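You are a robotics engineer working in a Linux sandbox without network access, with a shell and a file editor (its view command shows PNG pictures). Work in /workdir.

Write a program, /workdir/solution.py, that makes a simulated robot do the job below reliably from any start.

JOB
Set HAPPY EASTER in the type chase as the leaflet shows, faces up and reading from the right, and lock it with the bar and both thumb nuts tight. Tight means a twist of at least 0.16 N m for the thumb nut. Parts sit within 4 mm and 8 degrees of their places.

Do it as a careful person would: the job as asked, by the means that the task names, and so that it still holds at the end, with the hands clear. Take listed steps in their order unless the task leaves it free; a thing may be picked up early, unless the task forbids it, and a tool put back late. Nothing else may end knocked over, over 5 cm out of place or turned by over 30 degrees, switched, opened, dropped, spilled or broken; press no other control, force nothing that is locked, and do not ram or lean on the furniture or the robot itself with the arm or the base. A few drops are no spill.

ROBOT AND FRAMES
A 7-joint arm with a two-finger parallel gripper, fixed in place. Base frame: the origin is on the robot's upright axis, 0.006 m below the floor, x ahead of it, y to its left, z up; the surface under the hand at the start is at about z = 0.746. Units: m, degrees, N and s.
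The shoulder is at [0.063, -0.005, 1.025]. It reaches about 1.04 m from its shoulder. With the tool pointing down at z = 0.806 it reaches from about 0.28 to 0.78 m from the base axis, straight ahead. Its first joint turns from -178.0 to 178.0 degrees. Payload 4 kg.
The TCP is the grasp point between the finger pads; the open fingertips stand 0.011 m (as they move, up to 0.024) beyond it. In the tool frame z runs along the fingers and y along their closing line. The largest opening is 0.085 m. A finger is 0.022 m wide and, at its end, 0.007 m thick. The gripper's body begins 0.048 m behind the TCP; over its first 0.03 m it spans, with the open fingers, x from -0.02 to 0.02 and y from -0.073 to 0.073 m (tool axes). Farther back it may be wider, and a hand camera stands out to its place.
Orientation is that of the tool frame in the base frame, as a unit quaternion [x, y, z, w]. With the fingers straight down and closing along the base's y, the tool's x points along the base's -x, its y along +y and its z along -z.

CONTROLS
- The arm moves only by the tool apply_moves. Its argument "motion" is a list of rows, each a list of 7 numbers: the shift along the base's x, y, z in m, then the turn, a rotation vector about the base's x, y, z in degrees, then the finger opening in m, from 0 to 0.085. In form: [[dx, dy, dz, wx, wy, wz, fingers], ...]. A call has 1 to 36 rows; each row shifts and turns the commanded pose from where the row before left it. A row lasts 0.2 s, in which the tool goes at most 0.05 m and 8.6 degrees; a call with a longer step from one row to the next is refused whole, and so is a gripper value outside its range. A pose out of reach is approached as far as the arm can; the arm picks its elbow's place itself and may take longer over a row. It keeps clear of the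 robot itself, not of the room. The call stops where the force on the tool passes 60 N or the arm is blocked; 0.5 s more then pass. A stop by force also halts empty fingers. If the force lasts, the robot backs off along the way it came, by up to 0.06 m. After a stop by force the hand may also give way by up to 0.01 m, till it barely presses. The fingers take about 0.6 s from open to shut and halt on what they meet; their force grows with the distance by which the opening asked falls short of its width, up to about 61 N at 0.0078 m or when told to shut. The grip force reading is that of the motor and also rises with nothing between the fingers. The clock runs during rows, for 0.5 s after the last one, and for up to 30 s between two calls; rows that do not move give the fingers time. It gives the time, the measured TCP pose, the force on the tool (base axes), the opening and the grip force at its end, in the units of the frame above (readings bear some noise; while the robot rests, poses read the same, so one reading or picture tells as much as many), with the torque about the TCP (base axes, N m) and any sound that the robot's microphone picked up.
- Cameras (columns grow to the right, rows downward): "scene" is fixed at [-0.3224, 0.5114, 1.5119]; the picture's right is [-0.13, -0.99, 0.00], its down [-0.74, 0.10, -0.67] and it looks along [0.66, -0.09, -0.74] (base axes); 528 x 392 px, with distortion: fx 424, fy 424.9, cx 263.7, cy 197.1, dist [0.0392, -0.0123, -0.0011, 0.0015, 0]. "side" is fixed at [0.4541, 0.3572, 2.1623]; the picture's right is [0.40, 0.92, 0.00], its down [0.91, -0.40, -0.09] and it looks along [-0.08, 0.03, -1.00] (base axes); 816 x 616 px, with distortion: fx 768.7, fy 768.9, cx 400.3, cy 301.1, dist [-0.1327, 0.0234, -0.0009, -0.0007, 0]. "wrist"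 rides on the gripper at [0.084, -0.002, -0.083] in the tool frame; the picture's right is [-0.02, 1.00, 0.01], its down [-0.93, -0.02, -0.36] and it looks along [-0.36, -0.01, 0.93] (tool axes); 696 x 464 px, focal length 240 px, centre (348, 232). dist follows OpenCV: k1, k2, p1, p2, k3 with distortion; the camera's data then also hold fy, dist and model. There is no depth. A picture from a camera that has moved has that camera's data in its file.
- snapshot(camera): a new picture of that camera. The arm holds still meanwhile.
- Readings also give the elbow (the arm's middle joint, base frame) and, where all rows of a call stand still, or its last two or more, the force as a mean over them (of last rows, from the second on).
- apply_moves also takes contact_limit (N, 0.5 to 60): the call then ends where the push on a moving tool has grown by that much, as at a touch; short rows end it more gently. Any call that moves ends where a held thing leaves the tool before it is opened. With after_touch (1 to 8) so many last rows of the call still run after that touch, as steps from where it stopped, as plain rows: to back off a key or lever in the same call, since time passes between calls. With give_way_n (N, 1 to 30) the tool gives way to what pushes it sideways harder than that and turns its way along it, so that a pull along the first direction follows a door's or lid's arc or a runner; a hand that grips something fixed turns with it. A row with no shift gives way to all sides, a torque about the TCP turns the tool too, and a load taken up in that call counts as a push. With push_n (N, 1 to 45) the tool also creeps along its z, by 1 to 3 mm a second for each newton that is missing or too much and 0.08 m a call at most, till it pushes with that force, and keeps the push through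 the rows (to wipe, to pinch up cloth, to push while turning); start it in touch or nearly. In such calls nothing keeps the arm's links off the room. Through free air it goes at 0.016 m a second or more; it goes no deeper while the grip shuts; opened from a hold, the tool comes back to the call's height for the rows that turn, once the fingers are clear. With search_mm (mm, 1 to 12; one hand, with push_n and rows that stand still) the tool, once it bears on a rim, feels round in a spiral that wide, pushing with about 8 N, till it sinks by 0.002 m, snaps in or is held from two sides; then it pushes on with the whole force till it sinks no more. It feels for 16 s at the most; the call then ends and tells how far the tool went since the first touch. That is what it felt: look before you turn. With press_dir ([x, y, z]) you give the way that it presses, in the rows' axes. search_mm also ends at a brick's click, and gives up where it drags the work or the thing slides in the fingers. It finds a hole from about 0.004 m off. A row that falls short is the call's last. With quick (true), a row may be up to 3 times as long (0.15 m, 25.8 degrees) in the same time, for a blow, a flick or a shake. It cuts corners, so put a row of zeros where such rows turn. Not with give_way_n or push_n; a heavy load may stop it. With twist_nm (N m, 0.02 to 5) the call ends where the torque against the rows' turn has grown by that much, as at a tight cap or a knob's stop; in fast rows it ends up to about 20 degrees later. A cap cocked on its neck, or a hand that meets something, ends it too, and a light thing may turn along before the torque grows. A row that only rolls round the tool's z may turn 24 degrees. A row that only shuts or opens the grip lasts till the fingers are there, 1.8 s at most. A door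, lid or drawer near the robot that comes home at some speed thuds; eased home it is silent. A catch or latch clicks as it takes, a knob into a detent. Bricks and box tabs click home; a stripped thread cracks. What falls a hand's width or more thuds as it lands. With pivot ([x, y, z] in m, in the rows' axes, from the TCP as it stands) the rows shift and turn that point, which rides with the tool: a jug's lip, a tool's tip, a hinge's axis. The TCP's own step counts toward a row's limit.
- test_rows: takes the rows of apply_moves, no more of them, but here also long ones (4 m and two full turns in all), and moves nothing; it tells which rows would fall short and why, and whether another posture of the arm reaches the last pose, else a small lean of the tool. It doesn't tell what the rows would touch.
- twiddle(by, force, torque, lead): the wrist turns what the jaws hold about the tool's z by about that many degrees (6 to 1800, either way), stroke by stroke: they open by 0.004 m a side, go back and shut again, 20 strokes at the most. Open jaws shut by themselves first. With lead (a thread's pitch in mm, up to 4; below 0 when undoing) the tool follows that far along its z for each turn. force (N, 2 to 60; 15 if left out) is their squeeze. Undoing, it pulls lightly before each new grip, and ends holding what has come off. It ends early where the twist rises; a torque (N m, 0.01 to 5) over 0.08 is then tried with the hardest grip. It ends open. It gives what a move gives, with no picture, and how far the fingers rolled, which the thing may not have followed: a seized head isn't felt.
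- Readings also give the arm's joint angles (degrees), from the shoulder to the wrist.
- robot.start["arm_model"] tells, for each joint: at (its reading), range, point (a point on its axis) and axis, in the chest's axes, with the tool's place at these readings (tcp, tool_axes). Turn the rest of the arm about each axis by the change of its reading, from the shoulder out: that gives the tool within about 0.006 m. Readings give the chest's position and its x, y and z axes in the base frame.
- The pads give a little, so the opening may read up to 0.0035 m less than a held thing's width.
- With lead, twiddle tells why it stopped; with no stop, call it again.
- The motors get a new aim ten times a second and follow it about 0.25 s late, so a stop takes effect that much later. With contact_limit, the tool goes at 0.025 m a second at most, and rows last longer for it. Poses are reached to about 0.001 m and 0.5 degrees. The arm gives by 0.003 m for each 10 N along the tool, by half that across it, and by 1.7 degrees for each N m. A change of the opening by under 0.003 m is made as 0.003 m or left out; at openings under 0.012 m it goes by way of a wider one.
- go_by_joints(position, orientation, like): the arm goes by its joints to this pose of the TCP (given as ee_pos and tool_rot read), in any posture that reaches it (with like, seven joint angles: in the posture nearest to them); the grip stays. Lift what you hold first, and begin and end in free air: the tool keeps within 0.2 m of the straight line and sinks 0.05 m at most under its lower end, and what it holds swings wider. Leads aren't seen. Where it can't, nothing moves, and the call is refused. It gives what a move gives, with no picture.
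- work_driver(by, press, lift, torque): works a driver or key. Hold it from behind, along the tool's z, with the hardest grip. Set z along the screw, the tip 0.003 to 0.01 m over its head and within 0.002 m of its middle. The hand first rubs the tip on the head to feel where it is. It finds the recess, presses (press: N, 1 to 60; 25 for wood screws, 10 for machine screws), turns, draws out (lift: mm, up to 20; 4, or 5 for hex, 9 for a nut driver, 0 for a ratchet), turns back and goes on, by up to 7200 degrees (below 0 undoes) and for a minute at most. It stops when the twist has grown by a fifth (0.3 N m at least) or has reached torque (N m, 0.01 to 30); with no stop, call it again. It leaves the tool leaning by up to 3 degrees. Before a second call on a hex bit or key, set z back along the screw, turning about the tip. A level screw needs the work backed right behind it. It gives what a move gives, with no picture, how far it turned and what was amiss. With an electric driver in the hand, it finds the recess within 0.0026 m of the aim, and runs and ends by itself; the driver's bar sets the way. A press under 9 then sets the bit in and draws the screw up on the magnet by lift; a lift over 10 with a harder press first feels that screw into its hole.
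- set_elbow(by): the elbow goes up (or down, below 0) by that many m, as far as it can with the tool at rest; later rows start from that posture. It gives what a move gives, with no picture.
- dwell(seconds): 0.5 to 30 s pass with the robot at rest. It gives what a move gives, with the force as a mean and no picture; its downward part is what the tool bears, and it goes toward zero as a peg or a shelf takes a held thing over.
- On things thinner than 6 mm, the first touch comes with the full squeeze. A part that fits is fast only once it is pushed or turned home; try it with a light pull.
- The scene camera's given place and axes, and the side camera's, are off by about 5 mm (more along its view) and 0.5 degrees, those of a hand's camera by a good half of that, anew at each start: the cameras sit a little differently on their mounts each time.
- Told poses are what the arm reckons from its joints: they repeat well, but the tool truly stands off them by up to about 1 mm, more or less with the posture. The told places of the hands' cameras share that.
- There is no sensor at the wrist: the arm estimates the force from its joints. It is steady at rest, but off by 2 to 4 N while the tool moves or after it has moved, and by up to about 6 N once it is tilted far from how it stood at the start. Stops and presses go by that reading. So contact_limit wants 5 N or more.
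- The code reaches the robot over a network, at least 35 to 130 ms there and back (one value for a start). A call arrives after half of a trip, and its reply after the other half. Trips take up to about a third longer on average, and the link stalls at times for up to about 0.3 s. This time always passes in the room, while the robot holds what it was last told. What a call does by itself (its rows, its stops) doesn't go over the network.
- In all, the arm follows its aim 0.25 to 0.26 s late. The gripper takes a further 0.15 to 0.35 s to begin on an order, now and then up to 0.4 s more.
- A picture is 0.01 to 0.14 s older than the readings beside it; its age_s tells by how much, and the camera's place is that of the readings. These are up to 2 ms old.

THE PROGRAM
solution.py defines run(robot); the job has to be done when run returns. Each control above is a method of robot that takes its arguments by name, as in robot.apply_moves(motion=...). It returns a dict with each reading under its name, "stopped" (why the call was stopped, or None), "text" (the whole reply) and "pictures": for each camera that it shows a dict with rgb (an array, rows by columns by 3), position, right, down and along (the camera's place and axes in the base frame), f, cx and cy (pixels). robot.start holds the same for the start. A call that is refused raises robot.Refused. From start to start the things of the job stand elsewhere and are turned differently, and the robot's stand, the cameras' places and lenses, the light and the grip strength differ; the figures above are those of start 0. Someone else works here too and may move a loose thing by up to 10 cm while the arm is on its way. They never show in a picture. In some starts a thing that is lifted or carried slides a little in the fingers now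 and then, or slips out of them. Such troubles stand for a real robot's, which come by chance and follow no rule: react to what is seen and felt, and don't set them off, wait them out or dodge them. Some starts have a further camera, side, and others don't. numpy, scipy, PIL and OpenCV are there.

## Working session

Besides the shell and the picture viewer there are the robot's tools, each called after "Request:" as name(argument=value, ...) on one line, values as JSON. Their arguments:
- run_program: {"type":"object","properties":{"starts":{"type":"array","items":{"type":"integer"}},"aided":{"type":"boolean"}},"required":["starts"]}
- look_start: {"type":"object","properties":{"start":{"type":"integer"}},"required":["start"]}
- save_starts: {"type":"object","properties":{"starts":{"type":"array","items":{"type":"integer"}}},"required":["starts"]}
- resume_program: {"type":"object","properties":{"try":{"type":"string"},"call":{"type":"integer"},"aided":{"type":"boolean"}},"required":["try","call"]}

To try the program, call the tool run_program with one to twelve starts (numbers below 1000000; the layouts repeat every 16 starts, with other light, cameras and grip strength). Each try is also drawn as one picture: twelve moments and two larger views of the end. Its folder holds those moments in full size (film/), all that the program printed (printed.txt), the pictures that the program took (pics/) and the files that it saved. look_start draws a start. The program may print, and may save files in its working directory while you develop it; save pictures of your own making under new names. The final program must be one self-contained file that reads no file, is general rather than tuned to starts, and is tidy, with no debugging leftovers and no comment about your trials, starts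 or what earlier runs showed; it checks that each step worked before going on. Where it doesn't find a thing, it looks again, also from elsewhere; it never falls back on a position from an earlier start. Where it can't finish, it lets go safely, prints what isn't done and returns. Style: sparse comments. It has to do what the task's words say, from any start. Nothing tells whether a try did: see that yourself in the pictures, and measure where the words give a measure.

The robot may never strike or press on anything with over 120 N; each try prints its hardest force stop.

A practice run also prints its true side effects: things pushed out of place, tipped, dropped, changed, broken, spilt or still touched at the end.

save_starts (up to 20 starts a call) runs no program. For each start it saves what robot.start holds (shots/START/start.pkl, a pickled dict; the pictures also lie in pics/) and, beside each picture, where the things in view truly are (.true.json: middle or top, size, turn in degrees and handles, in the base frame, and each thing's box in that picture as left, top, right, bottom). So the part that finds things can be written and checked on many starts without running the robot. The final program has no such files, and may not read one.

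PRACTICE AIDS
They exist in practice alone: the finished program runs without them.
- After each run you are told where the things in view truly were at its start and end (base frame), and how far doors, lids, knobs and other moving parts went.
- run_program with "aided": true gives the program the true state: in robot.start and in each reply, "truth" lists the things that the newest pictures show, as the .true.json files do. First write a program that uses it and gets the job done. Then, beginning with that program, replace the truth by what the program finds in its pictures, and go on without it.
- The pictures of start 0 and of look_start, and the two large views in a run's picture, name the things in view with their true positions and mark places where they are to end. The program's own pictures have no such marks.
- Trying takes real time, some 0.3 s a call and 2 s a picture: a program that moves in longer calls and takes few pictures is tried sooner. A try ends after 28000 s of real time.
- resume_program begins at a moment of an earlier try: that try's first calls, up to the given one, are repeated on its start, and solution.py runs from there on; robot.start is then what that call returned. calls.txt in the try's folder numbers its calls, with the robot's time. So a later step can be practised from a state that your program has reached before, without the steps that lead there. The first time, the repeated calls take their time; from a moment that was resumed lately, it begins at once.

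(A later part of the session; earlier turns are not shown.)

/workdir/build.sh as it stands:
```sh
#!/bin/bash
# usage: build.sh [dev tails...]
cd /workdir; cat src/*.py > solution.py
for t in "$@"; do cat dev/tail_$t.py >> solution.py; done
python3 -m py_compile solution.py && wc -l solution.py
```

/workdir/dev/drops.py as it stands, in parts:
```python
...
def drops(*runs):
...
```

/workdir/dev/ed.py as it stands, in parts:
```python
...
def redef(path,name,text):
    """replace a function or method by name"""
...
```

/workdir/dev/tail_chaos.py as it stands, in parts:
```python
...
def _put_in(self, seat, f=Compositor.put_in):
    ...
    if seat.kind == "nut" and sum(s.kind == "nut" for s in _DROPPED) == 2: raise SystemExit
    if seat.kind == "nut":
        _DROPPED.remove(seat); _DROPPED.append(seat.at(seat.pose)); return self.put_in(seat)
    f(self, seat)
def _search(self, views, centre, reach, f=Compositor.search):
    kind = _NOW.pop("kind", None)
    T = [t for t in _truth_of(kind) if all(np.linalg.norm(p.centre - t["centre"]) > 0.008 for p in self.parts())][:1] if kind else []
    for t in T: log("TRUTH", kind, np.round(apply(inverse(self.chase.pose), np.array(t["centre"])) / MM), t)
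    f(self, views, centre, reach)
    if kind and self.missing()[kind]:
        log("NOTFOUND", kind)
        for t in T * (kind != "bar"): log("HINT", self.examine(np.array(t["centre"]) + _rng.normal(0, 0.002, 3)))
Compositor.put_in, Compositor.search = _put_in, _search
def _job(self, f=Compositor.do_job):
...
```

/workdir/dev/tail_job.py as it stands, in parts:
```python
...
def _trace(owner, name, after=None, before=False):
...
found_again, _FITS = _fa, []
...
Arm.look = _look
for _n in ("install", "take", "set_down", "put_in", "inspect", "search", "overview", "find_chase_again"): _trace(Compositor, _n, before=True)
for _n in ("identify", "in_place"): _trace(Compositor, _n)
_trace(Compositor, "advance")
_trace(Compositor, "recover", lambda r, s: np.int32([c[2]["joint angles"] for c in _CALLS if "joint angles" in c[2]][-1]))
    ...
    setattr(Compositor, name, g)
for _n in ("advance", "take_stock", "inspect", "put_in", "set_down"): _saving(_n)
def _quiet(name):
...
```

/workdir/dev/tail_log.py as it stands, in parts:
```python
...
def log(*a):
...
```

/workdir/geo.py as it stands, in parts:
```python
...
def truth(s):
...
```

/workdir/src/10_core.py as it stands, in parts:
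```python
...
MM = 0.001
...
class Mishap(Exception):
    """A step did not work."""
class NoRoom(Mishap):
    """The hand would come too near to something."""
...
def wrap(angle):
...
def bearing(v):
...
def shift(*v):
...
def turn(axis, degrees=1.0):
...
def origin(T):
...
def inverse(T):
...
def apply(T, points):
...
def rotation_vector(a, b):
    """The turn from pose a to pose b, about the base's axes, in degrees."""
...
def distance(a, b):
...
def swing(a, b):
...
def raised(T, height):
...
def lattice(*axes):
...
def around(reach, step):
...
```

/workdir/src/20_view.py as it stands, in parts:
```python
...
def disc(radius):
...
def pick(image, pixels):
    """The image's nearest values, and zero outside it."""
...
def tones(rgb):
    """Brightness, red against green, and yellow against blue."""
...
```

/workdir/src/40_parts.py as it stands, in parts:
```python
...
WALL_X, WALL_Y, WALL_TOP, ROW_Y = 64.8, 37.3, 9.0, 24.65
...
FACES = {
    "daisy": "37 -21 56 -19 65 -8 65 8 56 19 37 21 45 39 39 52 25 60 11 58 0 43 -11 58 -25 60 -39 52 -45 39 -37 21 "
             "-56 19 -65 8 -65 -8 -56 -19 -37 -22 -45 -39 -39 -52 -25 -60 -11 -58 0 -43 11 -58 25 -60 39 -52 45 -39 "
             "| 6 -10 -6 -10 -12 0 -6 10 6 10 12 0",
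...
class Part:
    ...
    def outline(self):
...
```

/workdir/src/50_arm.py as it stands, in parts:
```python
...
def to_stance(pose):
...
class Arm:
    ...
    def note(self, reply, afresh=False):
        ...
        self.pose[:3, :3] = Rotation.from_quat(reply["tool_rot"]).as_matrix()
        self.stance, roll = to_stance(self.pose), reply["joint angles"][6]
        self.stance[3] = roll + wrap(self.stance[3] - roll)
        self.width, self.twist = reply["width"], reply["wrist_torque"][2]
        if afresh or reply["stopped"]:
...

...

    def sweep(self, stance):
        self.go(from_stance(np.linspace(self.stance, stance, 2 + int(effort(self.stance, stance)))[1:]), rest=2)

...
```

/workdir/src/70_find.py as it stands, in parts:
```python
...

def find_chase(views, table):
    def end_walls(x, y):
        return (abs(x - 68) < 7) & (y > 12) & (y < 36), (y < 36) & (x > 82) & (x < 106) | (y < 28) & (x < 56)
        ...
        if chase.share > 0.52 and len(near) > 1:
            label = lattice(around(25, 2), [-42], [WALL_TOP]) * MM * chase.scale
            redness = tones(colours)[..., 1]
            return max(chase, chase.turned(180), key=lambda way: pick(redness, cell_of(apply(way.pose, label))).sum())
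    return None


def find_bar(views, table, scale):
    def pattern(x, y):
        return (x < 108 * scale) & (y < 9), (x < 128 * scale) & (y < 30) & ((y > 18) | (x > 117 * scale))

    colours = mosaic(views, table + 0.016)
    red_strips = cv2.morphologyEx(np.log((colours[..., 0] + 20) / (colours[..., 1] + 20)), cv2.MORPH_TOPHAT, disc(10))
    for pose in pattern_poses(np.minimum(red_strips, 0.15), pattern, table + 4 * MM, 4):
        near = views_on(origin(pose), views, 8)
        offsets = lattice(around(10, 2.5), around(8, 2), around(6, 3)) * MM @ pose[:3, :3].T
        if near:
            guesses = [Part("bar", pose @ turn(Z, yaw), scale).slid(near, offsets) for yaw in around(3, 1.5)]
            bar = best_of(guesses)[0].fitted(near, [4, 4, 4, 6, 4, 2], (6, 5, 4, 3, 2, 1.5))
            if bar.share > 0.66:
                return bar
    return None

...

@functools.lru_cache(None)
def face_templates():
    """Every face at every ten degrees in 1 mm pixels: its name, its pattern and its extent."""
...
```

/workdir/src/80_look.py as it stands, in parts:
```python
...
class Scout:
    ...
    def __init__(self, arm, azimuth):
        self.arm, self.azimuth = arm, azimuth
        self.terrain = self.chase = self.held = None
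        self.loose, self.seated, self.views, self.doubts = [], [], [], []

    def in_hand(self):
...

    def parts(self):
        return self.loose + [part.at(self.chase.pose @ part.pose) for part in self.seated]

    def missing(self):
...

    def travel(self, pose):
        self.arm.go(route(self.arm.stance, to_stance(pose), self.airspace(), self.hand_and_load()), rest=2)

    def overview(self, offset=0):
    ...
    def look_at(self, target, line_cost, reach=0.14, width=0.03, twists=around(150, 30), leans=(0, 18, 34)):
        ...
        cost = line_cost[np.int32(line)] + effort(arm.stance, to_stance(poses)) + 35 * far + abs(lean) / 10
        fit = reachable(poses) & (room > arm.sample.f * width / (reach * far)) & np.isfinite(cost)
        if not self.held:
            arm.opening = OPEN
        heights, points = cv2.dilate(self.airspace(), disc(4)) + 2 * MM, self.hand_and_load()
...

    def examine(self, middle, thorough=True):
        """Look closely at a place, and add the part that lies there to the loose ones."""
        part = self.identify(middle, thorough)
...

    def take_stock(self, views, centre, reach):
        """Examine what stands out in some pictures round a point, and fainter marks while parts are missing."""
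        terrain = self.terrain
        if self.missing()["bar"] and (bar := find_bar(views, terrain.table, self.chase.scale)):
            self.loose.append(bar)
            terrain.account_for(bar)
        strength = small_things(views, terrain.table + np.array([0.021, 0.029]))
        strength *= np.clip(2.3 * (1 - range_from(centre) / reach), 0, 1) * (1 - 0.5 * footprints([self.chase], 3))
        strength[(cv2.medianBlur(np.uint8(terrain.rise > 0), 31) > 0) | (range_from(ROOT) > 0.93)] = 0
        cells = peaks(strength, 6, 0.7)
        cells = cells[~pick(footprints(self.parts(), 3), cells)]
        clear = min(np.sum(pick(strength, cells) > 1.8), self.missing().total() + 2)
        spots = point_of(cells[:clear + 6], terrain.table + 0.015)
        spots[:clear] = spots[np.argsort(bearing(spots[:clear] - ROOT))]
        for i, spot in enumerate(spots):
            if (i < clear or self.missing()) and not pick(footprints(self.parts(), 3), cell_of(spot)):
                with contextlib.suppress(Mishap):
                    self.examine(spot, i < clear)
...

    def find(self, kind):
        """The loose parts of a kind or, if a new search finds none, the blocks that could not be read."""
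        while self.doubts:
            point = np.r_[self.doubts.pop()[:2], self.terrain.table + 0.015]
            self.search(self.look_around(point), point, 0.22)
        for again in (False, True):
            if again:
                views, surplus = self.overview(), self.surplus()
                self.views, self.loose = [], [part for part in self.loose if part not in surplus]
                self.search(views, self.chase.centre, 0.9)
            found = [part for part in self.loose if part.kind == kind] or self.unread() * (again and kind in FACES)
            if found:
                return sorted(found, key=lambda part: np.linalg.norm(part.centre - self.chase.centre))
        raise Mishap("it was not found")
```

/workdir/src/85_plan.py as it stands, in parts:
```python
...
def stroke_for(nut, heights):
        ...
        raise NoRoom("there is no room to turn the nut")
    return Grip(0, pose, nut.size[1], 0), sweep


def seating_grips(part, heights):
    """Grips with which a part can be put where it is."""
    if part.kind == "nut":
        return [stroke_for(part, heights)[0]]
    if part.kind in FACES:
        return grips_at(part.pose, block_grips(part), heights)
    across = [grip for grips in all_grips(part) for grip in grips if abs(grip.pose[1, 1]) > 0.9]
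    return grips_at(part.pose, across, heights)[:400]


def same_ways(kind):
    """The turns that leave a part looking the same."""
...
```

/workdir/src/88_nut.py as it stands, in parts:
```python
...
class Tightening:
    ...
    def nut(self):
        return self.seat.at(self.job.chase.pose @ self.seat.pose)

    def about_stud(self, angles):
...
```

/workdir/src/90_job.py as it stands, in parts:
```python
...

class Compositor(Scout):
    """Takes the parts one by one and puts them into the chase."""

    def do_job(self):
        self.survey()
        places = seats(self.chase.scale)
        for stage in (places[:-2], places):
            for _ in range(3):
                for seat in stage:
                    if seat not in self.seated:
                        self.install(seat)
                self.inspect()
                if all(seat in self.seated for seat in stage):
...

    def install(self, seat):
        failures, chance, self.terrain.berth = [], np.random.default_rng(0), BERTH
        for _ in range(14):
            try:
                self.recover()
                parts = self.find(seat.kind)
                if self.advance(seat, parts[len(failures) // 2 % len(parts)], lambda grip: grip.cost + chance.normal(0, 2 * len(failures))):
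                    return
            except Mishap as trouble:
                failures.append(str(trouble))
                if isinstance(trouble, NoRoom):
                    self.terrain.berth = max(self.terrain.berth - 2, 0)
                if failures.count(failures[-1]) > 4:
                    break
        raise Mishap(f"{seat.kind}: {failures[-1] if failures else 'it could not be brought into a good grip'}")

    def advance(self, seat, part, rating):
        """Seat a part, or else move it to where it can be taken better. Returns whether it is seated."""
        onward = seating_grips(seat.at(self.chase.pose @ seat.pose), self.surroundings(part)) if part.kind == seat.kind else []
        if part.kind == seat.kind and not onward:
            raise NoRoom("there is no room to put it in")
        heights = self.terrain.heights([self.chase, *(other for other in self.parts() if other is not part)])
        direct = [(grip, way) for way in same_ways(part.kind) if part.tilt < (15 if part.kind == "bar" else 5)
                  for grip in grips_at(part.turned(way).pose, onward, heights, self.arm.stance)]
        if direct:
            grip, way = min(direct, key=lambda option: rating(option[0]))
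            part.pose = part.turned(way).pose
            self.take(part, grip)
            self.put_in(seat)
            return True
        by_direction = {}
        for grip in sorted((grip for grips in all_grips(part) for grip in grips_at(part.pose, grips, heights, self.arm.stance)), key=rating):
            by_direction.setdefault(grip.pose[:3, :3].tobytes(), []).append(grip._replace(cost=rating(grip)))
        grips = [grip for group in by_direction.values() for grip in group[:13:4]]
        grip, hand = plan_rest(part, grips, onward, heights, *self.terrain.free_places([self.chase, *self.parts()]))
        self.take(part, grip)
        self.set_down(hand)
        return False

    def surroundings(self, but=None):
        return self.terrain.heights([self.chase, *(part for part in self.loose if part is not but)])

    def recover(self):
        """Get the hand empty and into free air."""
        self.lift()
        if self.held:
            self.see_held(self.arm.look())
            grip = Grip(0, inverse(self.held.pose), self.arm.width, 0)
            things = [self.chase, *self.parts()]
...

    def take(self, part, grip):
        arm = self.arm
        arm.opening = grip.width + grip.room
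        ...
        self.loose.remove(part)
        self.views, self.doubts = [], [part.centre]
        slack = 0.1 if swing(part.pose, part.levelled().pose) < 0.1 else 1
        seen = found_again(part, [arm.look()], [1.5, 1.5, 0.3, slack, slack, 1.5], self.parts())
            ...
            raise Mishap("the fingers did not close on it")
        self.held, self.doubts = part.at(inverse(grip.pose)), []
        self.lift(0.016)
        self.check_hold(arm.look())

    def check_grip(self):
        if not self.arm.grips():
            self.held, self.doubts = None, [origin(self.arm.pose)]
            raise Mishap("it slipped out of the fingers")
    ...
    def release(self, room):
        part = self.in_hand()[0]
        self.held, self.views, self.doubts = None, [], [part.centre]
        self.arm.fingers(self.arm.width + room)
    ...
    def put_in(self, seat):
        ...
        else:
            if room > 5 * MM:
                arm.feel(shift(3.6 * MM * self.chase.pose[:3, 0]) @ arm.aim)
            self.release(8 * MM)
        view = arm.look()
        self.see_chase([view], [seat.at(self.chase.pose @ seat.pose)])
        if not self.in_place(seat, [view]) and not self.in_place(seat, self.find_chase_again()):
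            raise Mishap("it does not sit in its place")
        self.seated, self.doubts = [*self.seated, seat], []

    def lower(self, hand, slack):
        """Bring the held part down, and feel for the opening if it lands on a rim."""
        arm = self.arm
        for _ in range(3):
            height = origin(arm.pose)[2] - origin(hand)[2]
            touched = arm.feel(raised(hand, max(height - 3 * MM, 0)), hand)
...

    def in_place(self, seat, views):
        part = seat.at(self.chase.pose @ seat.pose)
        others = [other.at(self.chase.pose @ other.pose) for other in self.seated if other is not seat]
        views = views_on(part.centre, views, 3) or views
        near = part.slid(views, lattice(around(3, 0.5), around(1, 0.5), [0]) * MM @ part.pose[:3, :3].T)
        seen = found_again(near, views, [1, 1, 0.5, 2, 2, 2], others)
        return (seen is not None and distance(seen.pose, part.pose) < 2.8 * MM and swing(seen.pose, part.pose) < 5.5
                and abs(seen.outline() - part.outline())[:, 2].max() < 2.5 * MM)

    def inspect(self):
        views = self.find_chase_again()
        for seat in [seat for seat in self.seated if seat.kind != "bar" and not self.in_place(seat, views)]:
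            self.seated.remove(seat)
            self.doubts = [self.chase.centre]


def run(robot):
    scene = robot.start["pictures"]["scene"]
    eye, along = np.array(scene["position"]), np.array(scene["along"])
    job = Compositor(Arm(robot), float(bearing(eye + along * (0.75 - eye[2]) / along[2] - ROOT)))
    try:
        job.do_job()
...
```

View /workdir/v/a.jpg

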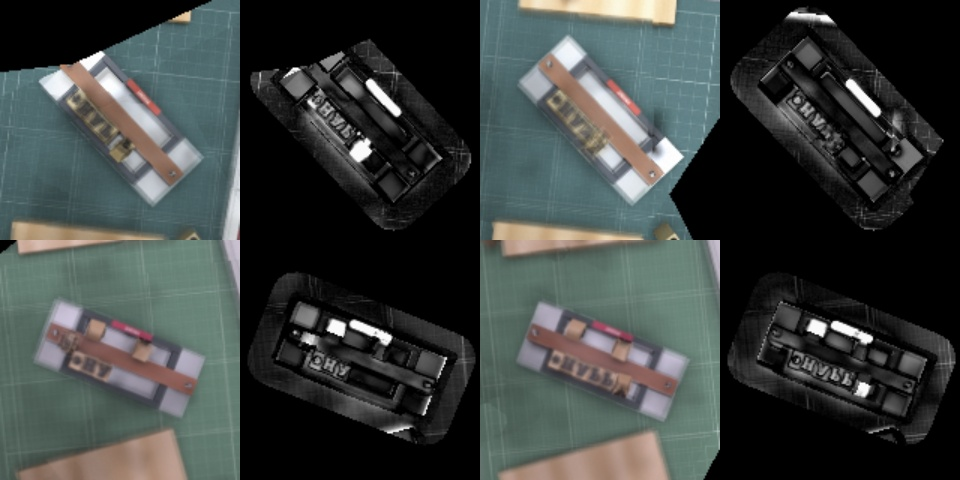

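```bash
cd /workdir && cat dev/ed.py && cat > /tmp/t.py <<'E'
import sys; sys.path.insert(0,'/workdir')
from dev.drops import *
for run,c,k,p,j,V in drops('023_start18','023_start21'):
    if c in (581,634,839):
        j.see_chase(V)
        print(c,k,[(s.kind,j.in_place(s,V)) for s in j.seated])
    if k=='bar':
        print(c,k,np.round(apply(inverse(j.chase.pose),p)/MM))
        for h in (0,.012,.022):
            b=find_bar(V,j.terrain.table+h,j.chase.scale)
            print(h,b and (np.round((b.centre-p)/MM),b.share,b.tilt))
E
python3 /tmp/t.py; grep -n -i "bar" runs/023_start*/log.txt | cut -c1-170 | head -40
```

```text
def sub(path,*pairs):
    p='/workdir/'+(path if '/' in path else 'src/'+[f for f in __import__('os').listdir('/workdir/src') if f.startswith(path)][0]); s=open(p).read()
    for a,b in zip(pairs[::2],pairs[1::2]):
        assert s.count(a)==1,(s.count(a),a[:80]); s=s.replace(a,b)
    open(p,'w').write(s)
def redef(path,name,text):
    """replace a function or method by name"""
    import re
    p='/workdir/src/'+[f for f in __import__('os').listdir('/workdir/src') if f.startswith(path)][0]; L=open(p).read().split('\n')
    i=[i for i,l in enumerate(L) if re.match(r'\s*def %s\('%name,l) and len(l)-len(l.lstrip())<=4]; assert len(i)==1,(name,i); i=i[0]
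    ind=len(L[i])-len(L[i].lstrip()); j=i+1
    while j<len(L) and (not L[j].strip() or len(L[j])-len(L[j].lstrip())>ind): j+=1
    while not L[j-1].strip(): j-=1
    if not text:
        while j<len(L)-1 and not L[j].strip(): j+=1
    L[i:j]=text.strip('\n').split('\n') if text else []
    open(p,'w').write('\n'.join(L))
127 bar [32. 11. 17.]
0 None
0.012 None
0.022 None
581 Y [('bar', np.True_), ('daisy', np.True_), ('H', np.True_), ('A', np.True_), ('P', np.True_), ('P', False)]
634 daisy [('bar', np.True_), ('daisy', np.True_), ('H', np.True_), ('A', np.True_), ('P', np.True_), ('P', np.True_), ('Y', np.True_)]
149 bar [-0. -4. 23.]
0 None
0.012 None
0.022 None
839 P [('bar', np.True_), ('daisy', np.True_), ('H', np.True_), ('A', np.True_)]
runs/023_start18/log.txt:23:[107] install bar(0.0 0.0 0.0 yaw 0.0 tilt 0.0) s0.00 t=171
runs/023_start18/log.txt:25:[107] take bar(503.6 -317.7 743.1 yaw 104.9 tilt 0.3) s0.97 grip(c9 w24 r14 lean0) t=171
runs/023_start18/log.txt:26:[109]     fit bar ok s0.99 [0.3 0.2 0.  0.6 0.1 0. ]
runs/023_start18/log.txt:27:[113]     held bar s1.00 [ 0.1  0.  -0.  -0.  -0.5 -0.1] w23.9
runs/023_start18/log.txt:28:[116] DROP bar
runs/023_start18/log.txt:29:[116] !! advance bar(0.0 0.0 0.0 yaw 0.0 tilt 0.0) s0.00 bar(503.6 -317.7 743.1 yaw 104.9 tilt 0.3) s0.97 dropped
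runs/023_start18/log.txt:32:[127] TRUTH bar [32. 11. 17.] {'name': 'lock bar', 'centre': [0.468, 0.02, 0.758], 'size': [0.223, 0.024, 0.012], 'yaw': -42.0, 'tilt': 28, 'f
runs/023_start18/log.txt:34:[127]   take_stock [466  17 750] 0.22 -> None ({'bar': 1}, ['N', 'B'])
runs/023_start18/log.txt:35:[127] NOTFOUND bar
runs/023_start18/log.txt:40:[173] take bar(467.3 19.8 747.7 yaw 138.0 tilt 6.4) s0.83 grip(c17 w24 r14 lean8) t=246
runs/023_start18/log.txt:41:[175]     fit bar ok s0.59 [ 1.3 -0.3 -0.   2.   0.9  0.1]
runs/023_start18/log.txt:42:[179]     held bar s0.81 [-1.6 -0.4 -4.8 -0.   2.1  0. ] w26.7
runs/023_start18/log.txt:43:[179] !! take bar(467.3 19.8 747.7 yaw 138.0 tilt 6.4) s0.83 grip(c17 w24 r14 lean8) it slid in the fingers
runs/023_start18/log.txt:44:[180]     held bar s0.84 [-0.  -0.1  0.1  0.   0.2  0. ] w26.7
runs/023_start18/log.txt:46:[182]     held bar s0.91 [ 0.6 -0.1 -0.  -0.   0.4  0. ] w26.7
runs/023_start18/log.txt:50:[195] take bar(606.3 71.0 740.7 yaw -75.5 tilt 2.6) s0.87 grip(c13 w24 r14 lean8) t=284
runs/023_start18/log.txt:51:[197]     fit bar ok s0.98 [-0.3  0.1 -0.1  0.3 -0.1  0. ]
runs/023_start18/log.txt:52:[201]     held bar s0.98 [ 0.2 -0.1  0.1  0.  -0.7  0.2] w23.9
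runs/023_start18/log.txt:53:[201] put_in bar(0.0 0.0 0.0 yaw 0.0 tilt 0.0) s0.00 t=299
runs/023_start18/log.txt:55:[203]     held bar s0.99 [ 0.6 -0.1  0.1  0.   0.4 -0.1] w23.9
runs/023_start18/log.txt:60:[209]     fit bar ok s0.97 [-0.1  0.2 -0.2 -1.  -0.6 -0. ]
runs/023_start18/log.txt:61:[209]   in_place bar(0.0 0.0 0.0 yaw 0.0 tilt 0.0) s0.00 -> True 
runs/023_start18/log.txt:62:[209]   advance bar(0.0 0.0 0.0 yaw 0.0 tilt 0.0) s0.00 bar(606.3 71.0 740.7 yaw 104.5 tilt 2.6) s0.87 -> True 
runs/023_start21/log.txt:29:[129] install bar(0.0 0.0 0.0 yaw 0.0 tilt 0.0) s0.00 t=221
runs/023_start21/log.txt:31:[129] take bar(628.9 -182.7 742.9 yaw -87.9 tilt 1.1) s0.97 grip(c8 w23 r14 lean0) t=221
runs/023_start21/log.txt:32:[131]     fit bar ok s0.96 [-0.3 -0.2  0.1  1.2 -0.2 -0. ]
runs/023_start21/log.txt:33:[135]     held bar s0.97 [ 0.3 -0.   0.1 -0.  -0.7  0.1] w22.8
runs/023_start21/log.txt:34:[138] DROP bar
runs/023_start21/log.txt:35:[138] !! advance bar(0.0 0.0 0.0 yaw 0.0 tilt 0.0) s0.00 bar(628.9 -182.7 742.9 yaw 92.1 tilt 1.1) s0.97 dropped
runs/023_start21/log.txt:38:[149] TRUTH bar [-0. -4. 23.] {'name': 'lock bar', 'centre': [0.573, 0.052, 0.764], 'size': [0.212, 0.023, 0.011], 'yaw': -23.0, 'tilt': 22, '
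runs/023_start21/log.txt:43:[159]   take_stock [571  49 750] 0.22 -> None ({'bar': 1, 'H': 1}, ['N', 'N', 'B'])
runs/023_start21/log.txt:44:[159] NOTFOUND bar
runs/023_start21/log.txt:60:[249] take bar(574.6 51.9 753.4 yaw -23.0 tilt 2.0) s0.76 grip(c8 w23 r14 lean0) t=436
runs/023_start21/log.txt:61:[251]     fit bar ok s0.49 [ 0.2  1.2 -0.   0.   0.2  0. ]
runs/023_start21/log.txt:62:[255]     held bar s0.72 [-2.2 -0.  -5.5  0.   0.8  0.5] w25.6
runs/023_start21/log.txt:63:[255] !! take bar(574.6 51.9 753.4 yaw -23.0 tilt 2.0) s0.76 grip(c8 w23 r14 lean0) it slid in the fingers
runs/023_start21/log.txt:64:[256]     held bar s0.76 [ 0.1  0.  -0.1 -0.   0.   0.1] w25.6
runs/023_start21/log.txt:66:[258]     held bar s0.72 [ 7.6 -0.5 -1.4 -0.  -1.  -0.2] w25.6
runs/023_start21/log.txt:68:[259]     held bar s0.74 [ 0.  -0.  -0.1 -0.   0.1  0. ] w25.6
runs/023_start21/log.txt:70:[261]     held bar s0.76 [-0.1 -0.2 -0.  -0.  -0.4  0.1] w25.6
```

```bash
cd /workdir && cat > /tmp/e.py <<'E'
import sys; sys.path.insert(0,'/workdir')
from dev.ed import *
sub('70','''        offsets = lattice(around(10, 2.5), around(8, 2), around(6, 3)) * MM @ pose[:3, :3].T
        if near:
            guesses = [Part("bar", pose @ turn(Z, yaw), scale).slid(near, offsets) for yaw in around(3, 1.5)]
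            bar = best_of(guesses)[0].fitted(near, [4, 4, 4, 6, 4, 2], (6, 5, 4, 3, 2, 1.5))
''','''        offsets = lattice(around(10, 2.5), around(8, 2), range(-6, 22, 3)) * MM @ pose[:3, :3].T
        if near:
            guesses = [Part("bar", pose @ turn(way), scale).slid(near, offsets) for way in lattice((0, 25, -25), (0, 4, -4), around(3, 1.5))]
            bar = best_of(guess.fitted(near, [4, 4, 4, 8, 4, 2], (6, 5, 4, 3, 2, 1.5)) for guess in best_of(guesses, 5))[0]
''',
'''            label = lattice(around(25, 2), [-42], [WALL_TOP]) * MM * chase.scale
            redness = tones(colours)[..., 1]
            return max(chase, chase.turned(180), key=lambda way: pick(redness, cell_of(apply(way.pose, label))).sum())
''','''            redness = tones(colours)[..., 1]
            return max(chase, chase.turned(180), key=lambda way: pick(redness, cell_of(front_label(way))).sum())
''',
'''def find_chase(views, table):
''','''def front_label(chase):
    return apply(chase.pose, lattice(around(25, 2), [-42], [WALL_TOP]) * MM * chase.scale)


def find_chase(views, table):
''',
'''@functools.lru_cache(None)
def face_templates():''','''def strays(views, chase, heights):
    """A map of the colours in and round the chase that nothing on a map of heights accounts for."""
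    colours = mosaic(views, origin(chase.pose)[2] + 0.016)
    shades, near = tones(100 * np.log(colours + 20)), footprints([chase], 16) & colours.any(2)
    usual = np.zeros_like(shades)
    for z in np.unique(heights[near]):
        usual[heights == z] = np.median(shades[near & (heights == z)], 0)
    beyond = shades - np.clip(shades, cv2.erode(usual, disc(3)), cv2.dilate(usual, disc(3)))
    odd = np.minimum(np.linalg.norm(beyond * [0.4, 1, 1], axis=2), 25) * ~stamp(~near, front_label(chase), True, 3)
    return cv2.GaussianBlur(cv2.morphologyEx(odd, cv2.MORPH_OPEN, disc(2)), (0, 0), 3)


@functools.lru_cache(None)
def face_templates():''')
E
python3 /tmp/e.py; cat > /tmp/t.py <<'E'
import sys; sys.path.insert(0,'/workdir')
from dev.drops import *
for run,c,k,p,j,V in drops('023_start18','023_start21'):
    if k=='bar':
        t=time.time(); b=find_bar(V,j.terrain.table,j.chase.scale)
        print(b and (np.round((b.centre-p)/MM),b.share,b.tilt),time.time()-t); continue
    j.see_chase(V); H=j.terrain.heights([j.chase,*j.parts()])
    s=strays(V,j.chase,H); P=peaks(s,5,4)[:5]; S=point_of(P,pick(cv2.blur(H,(7,7)),P)+.011)
    print(c,k,[(int(np.linalg.norm(x[:2]-p[:2])/MM),int((x-p)[2]/MM),int(pick(s,q))) for q,x in zip(P,S)])
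for s in SURVEYS:
    V,_,_,(table,rise)=survey(s); T={t['name']:t for t in truth(s)}; tb=[t for n,t in T.items() if 'bar' in n][0]
    t=time.time(); b=find_bar(V,table,tb['size'][0]/.222); print(s,b and (np.round((b.centre-tb['centre'])/MM),round(b.share,2),round(b.tilt)),round(time.time()-t,1))
E
python3 /tmp/t.py
```

```text
(array([ 0.,  0., -2.]), np.float64(0.8985148514851485), np.float64(27.918001762497596)) 5.924225568771362
229 daisy [(6, -4, 19), (42, -4, 11), (64, -4, 9), (48, -4, 9), (76, 7, 6)]
306 H [(4, -4, 23), (52, -5, 10), (91, -5, 8), (70, -5, 8), (111, 6, 5)]
390 A [(4, -5, 19), (47, -5, 9), (97, -5, 7), (78, -11, 6), (46, -10, 6)]
454 P [(4, -5, 19), (106, -5, 8), (159, -11, 8), (70, -11, 7), (164, -11, 6)]
525 P [(2, -5, 22), (122, -5, 11), (86, -5, 11), (124, -3, 9), (77, 2, 7)]
581 Y [(104, -24, 10), (66, -21, 9), (163, -30, 9), (119, -24, 8), (75, -24, 7)]
634 daisy [(2, -2, 18), (88, 7, 9), (89, -2, 9), (149, -8, 8), (145, -8, 8)]
(array([-0.,  0., -1.]), np.float64(0.8548530721282279), np.float64(22.55877958168699)) 6.372303485870361
333 daisy [(4, 0, 20), (44, 0, 11), (52, 0, 8), (153, -6, 6), (104, 3, 6)]
695 H [(82, -2, 20), (4, -2, 18), (73, -2, 10), (44, -2, 7), (114, 8, 7)]
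759 A [(66, -2, 20), (2, -2, 17), (85, -2, 9), (86, 8, 7), (111, -8, 6)]
839 P [(41, -10, 20), (3, 0, 12), (34, -10, 11), (103, -16, 8), (158, -10, 7)]
878 P [(59, 8, 20), (11, 2, 16), (80, 8, 10), (58, 8, 9), (204, 2, 8)]
940 Y [(98, -3, 20), (4, -3, 18), (71, -3, 9), (132, -3, 7), (68, -3, 7)]
7 (array([-0., -0.,  1.]), np.float64(0.96), 2) 8.8
18 (array([-1., -1., -1.]), np.float64(0.97), 0) 8.9
21 (array([ 1., -1., -0.]), np.float64(0.93), 3) 8.8
24 (array([ 1., -1.,  1.]), np.float64(0.94), 7) 9.5
25 (array([1., 0., 1.]), np.float64(0.94), 11) 8.6
26 (array([-0.,  1.,  2.]), np.float64(0.95), 2) 8.8
28 (array([ 1., -0.,  0.]), np.float64(0.94), 0) 8.2
31 (array([1., 0., 1.]), np.float64(0.94), 4) 8.2
16 (array([1., 1., 0.]), np.float64(0.95), 1) 9.5
27 (array([ 0., -0.,  1.]), np.float64(0.96), 4) 10.0
```

```bash
cd /workdir && cat > /tmp/e.py <<'E'
import sys; sys.path.insert(0,'/workdir')
from dev.ed import *
redef('70','find_bar','''
def find_bar(views, table, scale):
    def pattern(x, y):
        return (x < 108 * scale) & (y < 9), (x < 128 * scale) & (y < 30) & ((y > 18) | (x > 117 * scale))

    colours, bars = mosaic(views, table + 0.016), []
    red_strips = cv2.morphologyEx(np.log((colours[..., 0] + 20) / (colours[..., 1] + 20)), cv2.MORPH_TOPHAT, disc(10))
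    for pose in pattern_poses(np.minimum(red_strips, 0.15), pattern, table + 4 * MM, 4):
        near = views_on(origin(pose), views, 8)
        offsets = lattice(around(10, 2.5), around(8, 2), range(-6, 22, 3)) * MM @ pose[:3, :3].T
        if near and all(bar.share < 0.85 for bar in bars):
            guesses = [Part("bar", pose @ turn(way), scale).slid(near, offsets) for way in lattice((0, 25, -25), (0, 4, -4), around(3, 1.5))]
            bars += [guess.fitted(near, [4, 4, 4, 8, 4, 2], (6, 5, 4, 3, 2, 1.5)) for guess in best_of(guesses, 5)]
    return next((bar for bar in best_of(bars) if bar.share > 0.66), None)
''')
sub('80','''        self.terrain = self.chase = self.held = None
        self.loose, self.seated, self.views, self.doubts = [], [], [], []
''','''        self.terrain = self.chase = self.held = self.lost_at = None
        self.loose, self.seated, self.views = [], [], []
''',
'''    def parts(self):
        return self.loose + [part.at(self.chase.pose @ part.pose) for part in self.seated]
''','''    def placed(self, seat):
        return seat.at(self.chase.pose @ seat.pose)

    def parts(self):
        return self.loose + [self.placed(seat) for seat in self.seated]
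''',
'''    def travel(self, pose):
''','''    def travel(self, pose):
        self.arm.mind_elbow()
''',
'''& np.isfinite(cost)
''','''& np.isfinite(cost)
        fit &= abs(wrap(to_stance(poses)[:, 0] - self.azimuth)) < 80
''',
'''    def examine(self, middle, thorough=True):
''','''    def in_place(self, seat, views):
        part, others = self.placed(seat), [self.placed(other) for other in self.seated if other is not seat]
        views = views_on(part.centre, views, 3) or views
        near = part.slid(views, lattice(around(3, 0.5), around(1, 0.5), [0]) * MM @ part.pose[:3, :3].T)
        seen = found_again(near, views, [1, 1, 0.5, 2, 2, 2], others)
        return (seen is not None and distance(seen.pose, part.pose) < 2.8 * MM and swing(seen.pose, part.pose) < 5.5
                and abs(seen.outline() - part.outline())[:, 2].max() < 2.5 * MM)

    def examine_all(self, spots, sure):
        """Examine the first so many of some spots thoroughly, and the others while parts are missing."""
        for i, spot in enumerate(spots):
            if (i < sure or self.missing()) and not pick(footprints(self.loose, 3), cell_of(spot)):
                with contextlib.suppress(Mishap):
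                    self.examine(spot, i < sure)

    def examine(self, middle, thorough=True):
''')
redef('80','take_stock','''
    def take_stock(self, views, centre, reach):
        """Examine what stands out in some pictures round a point."""
        terrain = self.terrain
        if self.missing()["bar"] and (bar := find_bar(views, terrain.table, self.chase.scale)):
            self.loose.append(bar)
            terrain.account_for(bar)
        strength = small_things(views, terrain.table + np.array([0.021, 0.029]))
        strength *= np.clip(2.3 * (1 - range_from(centre) / reach), 0, 1) * (cv2.medianBlur(np.uint8(terrain.rise > 0), 31) == 0)
        cells = peaks(strength, 6, 0.7)
        within_reach = (abs(range_from(ROOT) - 0.59) < 0.34) & (range_from(self.chase.centre) < 0.62)
        cells = cells[pick(within_reach & ~footprints([self.chase, *self.parts()], 3), cells)]
        clear = min(np.sum(pick(strength, cells) > 1.8), self.missing().total() + 2)
        spots = point_of(cells[:clear + 6], terrain.table + 0.015)
        spots[:clear] = spots[np.argsort(bearing(spots[:clear] - ROOT))]
        self.examine_all(spots, clear)
''')
redef('80','search','''
    def search(self, views, centre, reach, doubtful=()):
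        """Forget the loose parts that are in doubt or no longer where they were, and take stock again."""
        gone = []
        for part in [part for part in self.loose if np.linalg.norm(part.centre - centre) < reach]:
            near, others = views_on(part.centre, views, 4), [other for other in self.parts() if other is not part]
            if part in doubtful or near and part.fitted(near, [1, 1, 1, 1, 1, 2], (3, 2, 1.5), others).share < 0.45:
                self.loose.remove(part)
                gone += [part.centre] * (part.kind != "bar")
        self.take_stock(views, centre, reach)
        self.examine_all(gone, len(gone))

    def search_chase(self):
        """Examine what lies in or on the chase and does not belong there."""
        views = self.find_chase_again()
        if self.missing()["bar"]:
            self.take_stock(views, self.chase.centre, 0.1)
        heights = self.terrain.heights([self.chase, *self.parts()])
        strength = strays(views, self.chase, heights)
        cells = peaks(strength, 5, 7)[:4]
        spots, clear = point_of(cells, pick(cv2.blur(heights, (7, 7)), cells) + 13 * MM), np.sum(pick(strength, cells) > 14)
        on_top = [self.placed(seat).centre + 21 * MM * Z for seat in self.seated if seat.kind in FACES and not self.in_place(seat, views)]
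        self.examine_all([*spots[:clear], *on_top, *spots[clear:]], clear + len(on_top))
''')
redef('80','find','''
    def find(self, kind):
        """The loose parts of a kind or, if a new search finds none, the blocks that could not be read."""
        if self.lost_at is not None:
            point, lost, self.lost_at = np.r_[self.lost_at[:2], self.terrain.table + 0.015], self.missing(), None
            searches = [lambda: self.search(self.look_around(point), point, 0.22), self.search_chase]
            for search in searches[::-1] if pick(footprints([self.chase], 12), cell_of(point)) else searches:
                if self.missing() >= lost:
                    search()
        for again in (False, True):
            if again:
                self.views = []
                self.search(self.overview(), self.chase.centre, 0.9, self.surplus())
            found = [part for part in self.loose if part.kind == kind] or self.unread() * (again and kind in FACES)
            if found:
                return sorted(found, key=lambda part: np.linalg.norm(part.centre - self.chase.centre))
        self.lost_at = self.chase.centre
        raise Mishap("it was not found")
''')
sub('50','''        self.stance, roll = to_stance(self.pose), reply["joint angles"][6]
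        self.stance[3] = roll + wrap(self.stance[3] - roll)
''','''        self.stance, self.joints = to_stance(self.pose), reply["joint angles"]
        self.stance[3] = self.joints[6] + wrap(self.stance[3] - self.joints[6])
''','''    def sweep(self, stance):
''','''    def mind_elbow(self):
        """Raise the elbow if it has swung farther aside than the hand's roll accounts for."""
        usual = -0.28 * self.joints[6]
        if abs(self.joints[2] - usual) > abs(usual) + 15:
            with contextlib.suppress(self.robot.Refused):
                self.note(self.robot.set_elbow(by=0.2), afresh=True)

    def sweep(self, stance):
''')
sub('88','''        return self.seat.at(self.job.chase.pose @ self.seat.pose)
''','''        return self.job.placed(self.seat)
''')
redef('90','do_job','''
    def do_job(self):
        self.survey()
        places = seats(self.chase.scale)
        for stage in (places[:-2], places[-2:]):
            for seat in stage:
                self.install(seat)
            self.inspect()
''')
redef('90','install','''
    def install(self, seat):
        failures, chance, self.terrain.berth = [], np.random.default_rng(0), BERTH
        for _ in range(30):
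            try:
                self.recover()
                parts = self.find(seat.kind)
                in_the_way = [part for part in self.loose if pick(footprints([self.chase], 4), cell_of(part.centre))]
                parts, doubt = in_the_way or parts, min(2 * len(failures), 10)
                self.advance(seat, parts[len(failures) // 3 % len(parts)], lambda grip: grip.cost + chance.normal(0, doubt))
            except Mishap as trouble:
                failures.append(str(trouble))
                if isinstance(trouble, NoRoom):
                    self.terrain.berth = max(self.terrain.berth - 2, 0)
                if failures.count(failures[-1]) > 7:
                    break
            if seat in self.seated:
                return
        raise Mishap(f"{seat.kind}: {failures[-1] if failures else 'it could not be brought into a good grip'}")
''')
redef('90','advance','''
    def advance(self, seat, part, rating):
        """Seat a part, or else move it to where it can be taken better."""
        place, onward = self.placed(seat), []
        if part.kind == seat.kind:
            if seat.kind != "nut" and sits_at(part, place):
                self.loose.remove(part)
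                self.seated.append(seat)
                return
            onward = seating_grips(place, self.surroundings(part))
            if sits_at(part, place):
                part.pose = raised(place.pose, origin(part.pose)[2] - origin(place.pose)[2])
                self.grasp(part, onward[0]._replace(room=SQUEEZE))
                self.finish(seat)
                return
        heights = self.terrain.heights([self.chase, *(other for other in self.parts() if other is not part)])
        direct = [(grip, way) for way in same_ways(part.kind) if part.tilt < (15 if part.kind == "bar" else 5)
                  for grip in grips_at(part.turned(way).pose, onward, heights, self.arm.stance)]
        if direct:
            grip, way = min(direct, key=lambda option: rating(option[0]))
            part.pose = part.turned(way).pose
            self.take(part, grip)
            self.put_in(seat)
            return
        by_direction = {}
        for grip in sorted((grip for grips in all_grips(part) for grip in grips_at(part.pose, grips, heights, self.arm.stance)), key=rating):
            by_direction.setdefault(grip.pose[:3, :3].tobytes(), []).append(grip._replace(cost=rating(grip)))
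        grips = [grip for group in by_direction.values() for grip in group[:13:4]]
        grip, hand = plan_rest(part, grips, onward, heights, *self.terrain.free_places([self.chase, *self.parts()]))
        self.take(part, grip)
        self.set_down(hand)
''')
redef('90','in_place','')
redef('90','inspect','''
    def inspect(self):
        """Look the seated parts over, and seat again any that has left its place."""
        views = self.find_chase_again()
        for seat in self.seated[1:]:
            centre = self.placed(seat).centre
            if not self.in_place(seat, views) and not self.in_place(seat, [self.look_at(centre, SLANTS)]):
                self.seated.remove(seat)
                self.lost_at = centre
                self.install(seat)
                views = self.find_chase_again()
''')
sub('90','''    def take(self, part, grip):
''','''    def grasp(self, part, grip):
''','''        self.views, self.doubts = [], [part.centre]
        slack''','''        self.views, self.lost_at = [], part.centre
        slack''',
'''        self.held, self.doubts = part.at(inverse(grip.pose)), []
        self.lift(0.016)
        self.check_hold(arm.look())
''','''        self.held, self.lost_at = part.at(inverse(grip.pose)), None

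    def take(self, part, grip):
        self.grasp(part, grip)
        self.lift(0.016)
        self.check_hold(self.arm.look())
''','''self.held, self.doubts = None, [origin(self.arm.pose)]''','''self.held, self.lost_at = None, origin(self.arm.pose)''',
'''self.held, self.views, self.doubts = None, [], [part.centre]''','''self.held, self.views, self.lost_at = None, [], part.centre''',
'''            self.doubts = []
''','''            self.lost_at = None
''','''        if seat.kind == "nut":
            try:
                Tightening(self, seat).run()
            finally:
                self.release(SQUEEZE)
        else:
            if room > 5 * MM:
                arm.feel(shift(3.6 * MM * self.chase.pose[:3, 0]) @ arm.aim)
            self.release(8 * MM)
        view = arm.look()
        self.see_chase([view], [seat.at(self.chase.pose @ seat.pose)])
''','''        if room > 5 * MM:
            arm.feel(shift(3.6 * MM * self.chase.pose[:3, 0]) @ arm.aim)
        self.finish(seat)

    def finish(self, seat):
        """Let go of a part in its seat, of a nut once it is tight, and check that it stays there."""
        try:
            if seat.kind == "nut":
                Tightening(self, seat).run()
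        finally:
            self.release(SQUEEZE)
        view = self.arm.look()
        self.see_chase([view], [self.placed(seat)])
''','''self.seated, self.doubts = [*self.seated, seat], []''','''self.seated, self.lost_at = [*self.seated, seat], None''',
'''class Compositor(Scout):''','''def sits_at(part, place):
    """Whether a loose part is in its place already; a nut need only be on the stud."""
    if part.kind == "nut":
        return part.tilt < 20 and distance(part.pose, raised(place.pose, 4 * MM)) < 7 * MM
    return distance(part.pose, place.pose) < 1.5 * MM and any(swing(part.turned(way).pose, place.pose) < 3 for way in same_ways(part.kind))


class Compositor(Scout):''')
redef('85','seating_grips','''
def seating_grips(part, heights):
    """Grips with which a part can be put where it is."""
    if part.kind == "nut":
        return [stroke_for(part, heights)[0]]
    grips = block_grips(part) if part.kind in FACES else [grip for grips in all_grips(part) for grip in grips if abs(grip.pose[1, 1]) > 0.9]
    grips = grips_at(part.pose, grips, heights)[:400]
    if not grips:
        raise NoRoom("there is no room to put it in")
    return grips
''')
sub('85','return Grip(0, pose, nut.size[1], 0), sweep','return Grip(0, pose, nut.size[1], SQUEEZE), sweep')
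sub('90','onward[0]._replace(room=SQUEEZE)','onward[0]')
sub('dev/tail_job.py','"inspect", "search", "overview"','"inspect", "search", "search_chase", "overview"',
'''_trace(Compositor, "advance")''','''_trace(Compositor, "advance", lambda r, s, seat, *a: seat in s.seated)''',
'''("advance", "take_stock",''','''("advance", "search_chase", "take_stock",''')
E
python3 /tmp/e.py; grep -n doubts src/*.py; cat dev/sum.sh dev/f.sh
```

```text
#!/bin/bash
# summary of the logs of a run number
for d in /workdir/runs/$1_start${2:-*}; do L=$d/log.txt
echo "== $(basename $d) $(tail -1 $L) takes $(grep -c '\] take ' $L) searches $(grep -c '\] search' $L) overviews $(grep -c '\] overview' $L) feel $(grep -c search_mm $L) none $(grep -c 'identify.*None' $L)"
grep -E '\] take (block|B|N)\(|!!|apply_moves|in_place.*False|NUT|Trace|Error|take_stock.*\(\{.[a-zA-Z]' $L | grep -v -E 'twist_nm|contact_limit|search_mm|no place to look|apply_moves.*left the tool|recover +it slipped' | sed -E 's/ yaw 0.0 tilt 0.0\) s0.00/)/; s/apply_moves //; s/  +/ /g; s/; the commanded.*//; s/(idle [-0-9.]+).*(.{90})$/\1 ..\2/' | cut -c1-160 | head -${3:-25}; done
f () 
{ 
    awk -F'[][]' -v a=$2 -v b=$3 '$2>=a && $2<=b' runs/$1/log.txt | grep -v -E 'recover  ->|advance|fit chase' | sed -E 's/ yaw 0.0 tilt 0.0\) s0.00/)/; s/  +/ /g' | cut -c1-140
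}
```

```bash
cd /workdir && cat > /tmp/e.py <<'E'
import sys; sys.path.insert(0,'/workdir')
from dev.ed import *
sub('80','''            self.take_stock(views, self.chase.centre, 0.1)
''','''            self.take_stock(views, self.chase.centre, 0.1)
            return
''')
E
python3 /tmp/e.py; cat > dev/tail_chaos.py <<'E'

_rng, _DROPPED, _NOW = np.random.default_rng(), [], {}
def _truth_of(kind):
    name = {"bar": "lock bar", "daisy": "daisy", "egg": "egg", "nut": "nut"}.get(kind, "letter %s " % kind.lower())
    seen = [c[2]["truth"] for c in _CALLS if c[0] == "snapshot" and c[2].get("truth")][-3:]
    return [t for T in seen for t in T if name in t["name"]]
def _put_in(self, seat, f=Compositor.put_in):
    if _DROPPED.count(seat) < (2 if seat.kind == "nut" else 1):
        _DROPPED.append(seat); arm = self.arm
        goal = self.chase.pose @ seat.pose
        spot = apply(self.chase.pose, _rng.uniform(-1, 1, 3) * [0.1, 0.05, 0])
        if _rng.random() < 0.85: goal = shift((spot - origin(goal)) * [1, 1, 0] * _rng.uniform(0.1, 1) * (0.5 if seat.kind == "bar" else 1)) @ goal
        poses = route(arm.stance, to_stance(self.above(goal @ inverse(self.held.pose))), self.airspace(), self.hand_and_load())
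        poses = np.array([arm.aim, *(p for a, b in zip([arm.aim, *poses], poses) for p in straight(a, b))])
        rows = [s + [arm.opening] for s in np.c_[np.diff(origin(poses), axis=0), rotation_vector(poses[:-1], poses[1:])].round(6).tolist()]
        for r in rows[-1:]: r[6] = arm.width + 0.012
        rows += [[0.0] * 6 + [rows[-1][6]]] * 3
        for part in (rows[:-30], rows[-30:]):
            for i in range(0, len(part), 36): arm.note(arm.robot.apply_moves(motion=part[i:i + 36]), True)
        shut, arm.opening = arm.opening, rows[-1][6]
        arm.glide(raised(arm.aim, 0.02)); arm.fingers(shut)
        _NOW["kind"] = seat.kind; log("DROP", seat.kind)
        raise Mishap("dropped")
    f(self, seat)
def _around(self, point, f=Compositor.look_around):
    views = f(self, point); kind = _NOW.pop("kind", None)
    T = [t for t in _truth_of(kind) if all(np.linalg.norm(p.centre - t["centre"]) > 0.008 for p in self.parts())][:1] if kind else []
    for t in T: log("TRUTH", kind, np.round(apply(inverse(self.chase.pose), np.array(t["centre"])) / MM), t)
    if kind and not T: log("TRUTH", kind, "unknown")
    return views
def _regrip(self, f=Tightening.regrip):
    if self.total > 700 and not _NOW.get("lost"):
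        _NOW["lost"] = 1; raise Mishap("test: let go on the stud")
    f(self)
Compositor.put_in, Compositor.look_around, Tightening.regrip = _put_in, _around, _regrip
E
cat > dev/ch.sh <<'E'
#!/bin/bash
for d in /workdir/runs/$1_start${2:-*}; do echo "== $(basename $d) $(tail -1 $d/log.txt) elbow $(grep -c set_elbow $d/log.txt)"; grep -E 'TRUTH|!!|Trace|Error|in_place.*False|identify|\] (search|overview|take |inspect)' $d/log.txt | awk '/TRUTH/{p=1} p' | grep -v -E 'dropped|no place to look|recover +it slipped' | sed -E "s/\{'name.*//; s/ yaw 0.0 tilt 0.0\) s0.00/)/; s/identify \[.*\] (True|False) -> //; s/\([-0-9. ]+ yaw [-0-9.]+ tilt ([0-9]+)\.[0-9]\)/(\1)/; s/\([-0-9. ]{8,}\)//; s/ t=[0-9]+//; s/take ([a-zA-Z]+).*/take/; s/search \[.*/search/; s/  +/ /g; s/None/-/; /TRUTH|!!/! s/^\[[0-9]+\] //" | cut -c1-120 | tr '\n' ' ' | sed -E 's/\[([0-9]+)\] TRUTH/\n[\1]/g; s/  +/ /g'; echo; done
E
./build.sh log job chaos
```

```text
2065 solution.py
```

Request:
run_program(starts=[17,19], aided=true)

```text
start 17: the program ran to its end; ended at 1222 s after 644 calls; force stops 0; side effects: none; picture: runs/024_start17/film.png
truly, at the start (base frame, m): type chase middle [0.325, 0.437, 0.763], turned -119.0 degrees; daisy ornament block middle [0.264, 0.644, 0.769], turned -170.0 degrees; letter h block middle [0.36, 0.295, 0.761], turned 125.0 degrees; letter a block middle [0.112, 0.708, 0.769], turned 106.0 degrees; letter p block middle [0.551, 0.16, 0.769], turned -42.0 degrees; letter p block middle [0.337, 0.253, 0.761], turned -162.0 degrees; letter y block middle [0.25, 0.583, 0.761], turned -139.0 degrees; daisy ornament block middle [0.543, 0.453, 0.761], turned 176.0 degrees; letter e block middle [0.273, 0.707, 0.761], turned -94.0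 degrees; letter a block middle [0.442, 0.38, 0.761], turned -116.0 degrees; letter s block middle [-0.025, 0.657, 0.769], turned 23.0 degrees; letter t block middle [0.134, 0.553, 0.769], turned -122.0 degrees; letter e block middle [0.188, 0.72, 0.769], turned 96.0 degrees; letter r block middle [0.529, 0.098, 0.761], turned -72.0 degrees; egg ornament block middle [0.063, 0.526, 0.761], turned 139.0 degrees; lock bar middle [0.585, 0.301, 0.763], turned 124.0 degrees
truly, at the end (base frame, m): type chase middle [0.325, 0.437, 0.763], turned -119.0 degrees; daisy ornament block middle [0.32, 0.376, 0.766], turned 61.0 degrees; letter h block middle [0.328, 0.392, 0.766], turned -119.0 degrees; letter a block middle [0.338, 0.409, 0.766], turned -119.0 degrees; letter p block middle [0.355, 0.446, 0.769], turned -28.0 degrees; letter p block middle [0.347, 0.426, 0.766], turned -119.0 degrees; letter y block middle [0.25, 0.583, 0.761], turned -139.0 degrees; daisy ornament block middle [0.543, 0.453, 0.761], turned 176.0 degrees; letter e block middle [0.273, 0.707, 0.761], turned -94.0 degrees; letter a block middle [0.222, 0.48, 0.761], turned -180.0 degrees; letter s block middle [-0.025, 0.657, 0.769], turned 23.0 degrees; letter t block middle [0.134, 0.553, 0.769], turned -122.0 degrees; letter e block middle [0.188, 0.72, 0.769], turned 96.0 degrees; letter r block middle [0.529, 0.098, 0.761], turned -72.0 degrees; egg ornament block middle [0.063, 0.526, 0.761], turned 139.0 degrees; lock bar middle [0.326, 0.437, 0.76], turned -119.0 degrees
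Stopped: P: there is no way to take it and set it down. Not in place: daisy, A, P, Y, E, E, S, T, R, egg, nut, nut.

start 19: the program ran to its end; ended at 894 s after 474 calls; force stops 0; side effects: ty h1 is still touched; picture: runs/024_start19/film.png
truly, at the start (base frame, m): type chase middle [0.371, 0.375, 0.754], turned -103.0 degrees; daisy ornament block middle [0.309, 0.624, 0.752], turned 58.0 degrees; letter h block middle [0.653, 0.205, 0.752], turned 61.0 degrees; letter a block middle [0.193, 0.433, 0.752], turned 17.0 degrees; letter p block middle [0.053, 0.605, 0.759], turned -41.0 degrees; letter p block middle [0.569, 0.25, 0.759], turned 100.0 degrees; letter y block middle [0.506, 0.087, 0.759], turned -156.0 degrees; daisy ornament block middle [0.418, 0.193, 0.759], turned 153.0 degrees; letter e block middle [-0.007, 0.521, 0.752], turned -42.0 degrees; letter a block middle [0.612, 0.29, 0.752], turned 72.0 degrees; letter s block middle [0.234, 0.715, 0.752], turned -32.0 degrees; letter t block middle [0.492, 0.028, 0.759], turned -153.0 degrees; letter e block middle [0.157, 0.4, 0.752], turned -77.0 degrees; letter r block middle [0.224, 0.493, 0.759], turned -51.0 degrees; egg ornament block middle [0.329, 0.576, 0.752], turned -79.0 degrees; lock bar middle [0.524, 0.208, 0.754], turned 142.0 degrees
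truly, at the end (base frame, m): type chase middle [0.371, 0.375, 0.754], turned -103.0 degrees; daisy ornament block middle [0.382, 0.315, 0.757], turned -104.0 degrees; letter h block middle [0.477, 0.458, 0.754], turned 0.0 degrees; letter a block middle [0.193, 0.433, 0.752], turned 17.0 degrees; letter p block middle [0.053, 0.605, 0.759], turned -41.0 degrees; letter p block middle [0.569, 0.25, 0.759], turned 100.0 degrees; letter y block middle [0.506, 0.087, 0.759], turned -156.0 degrees; daisy ornament block middle [0.23, 0.34, 0.752], turned -118.0 degrees; letter e block middle [-0.007, 0.521, 0.752], turned -42.0 degrees; letter a block middle [0.612, 0.29, 0.752], turned 72.0 degrees; letter s block middle [0.234, 0.715, 0.752], turned -32.0 degrees; letter t block middle [0.492, 0.028, 0.759], turned -153.0 degrees; letter e block middle [0.157, 0.4, 0.752], turned -77.0 degrees; letter r block middle [0.224, 0.493, 0.759], turned -51.0 degrees; egg ornament block middle [0.329, 0.576, 0.752], turned -79.0 degrees; lock bar middle [0.37, 0.375, 0.751], turned 77.0 degrees
Stopped: H: the place on the mat is not free. Not in place: daisy, H, A, A, P, P, Y, E, E, S, T, R, egg, nut, nut.
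```

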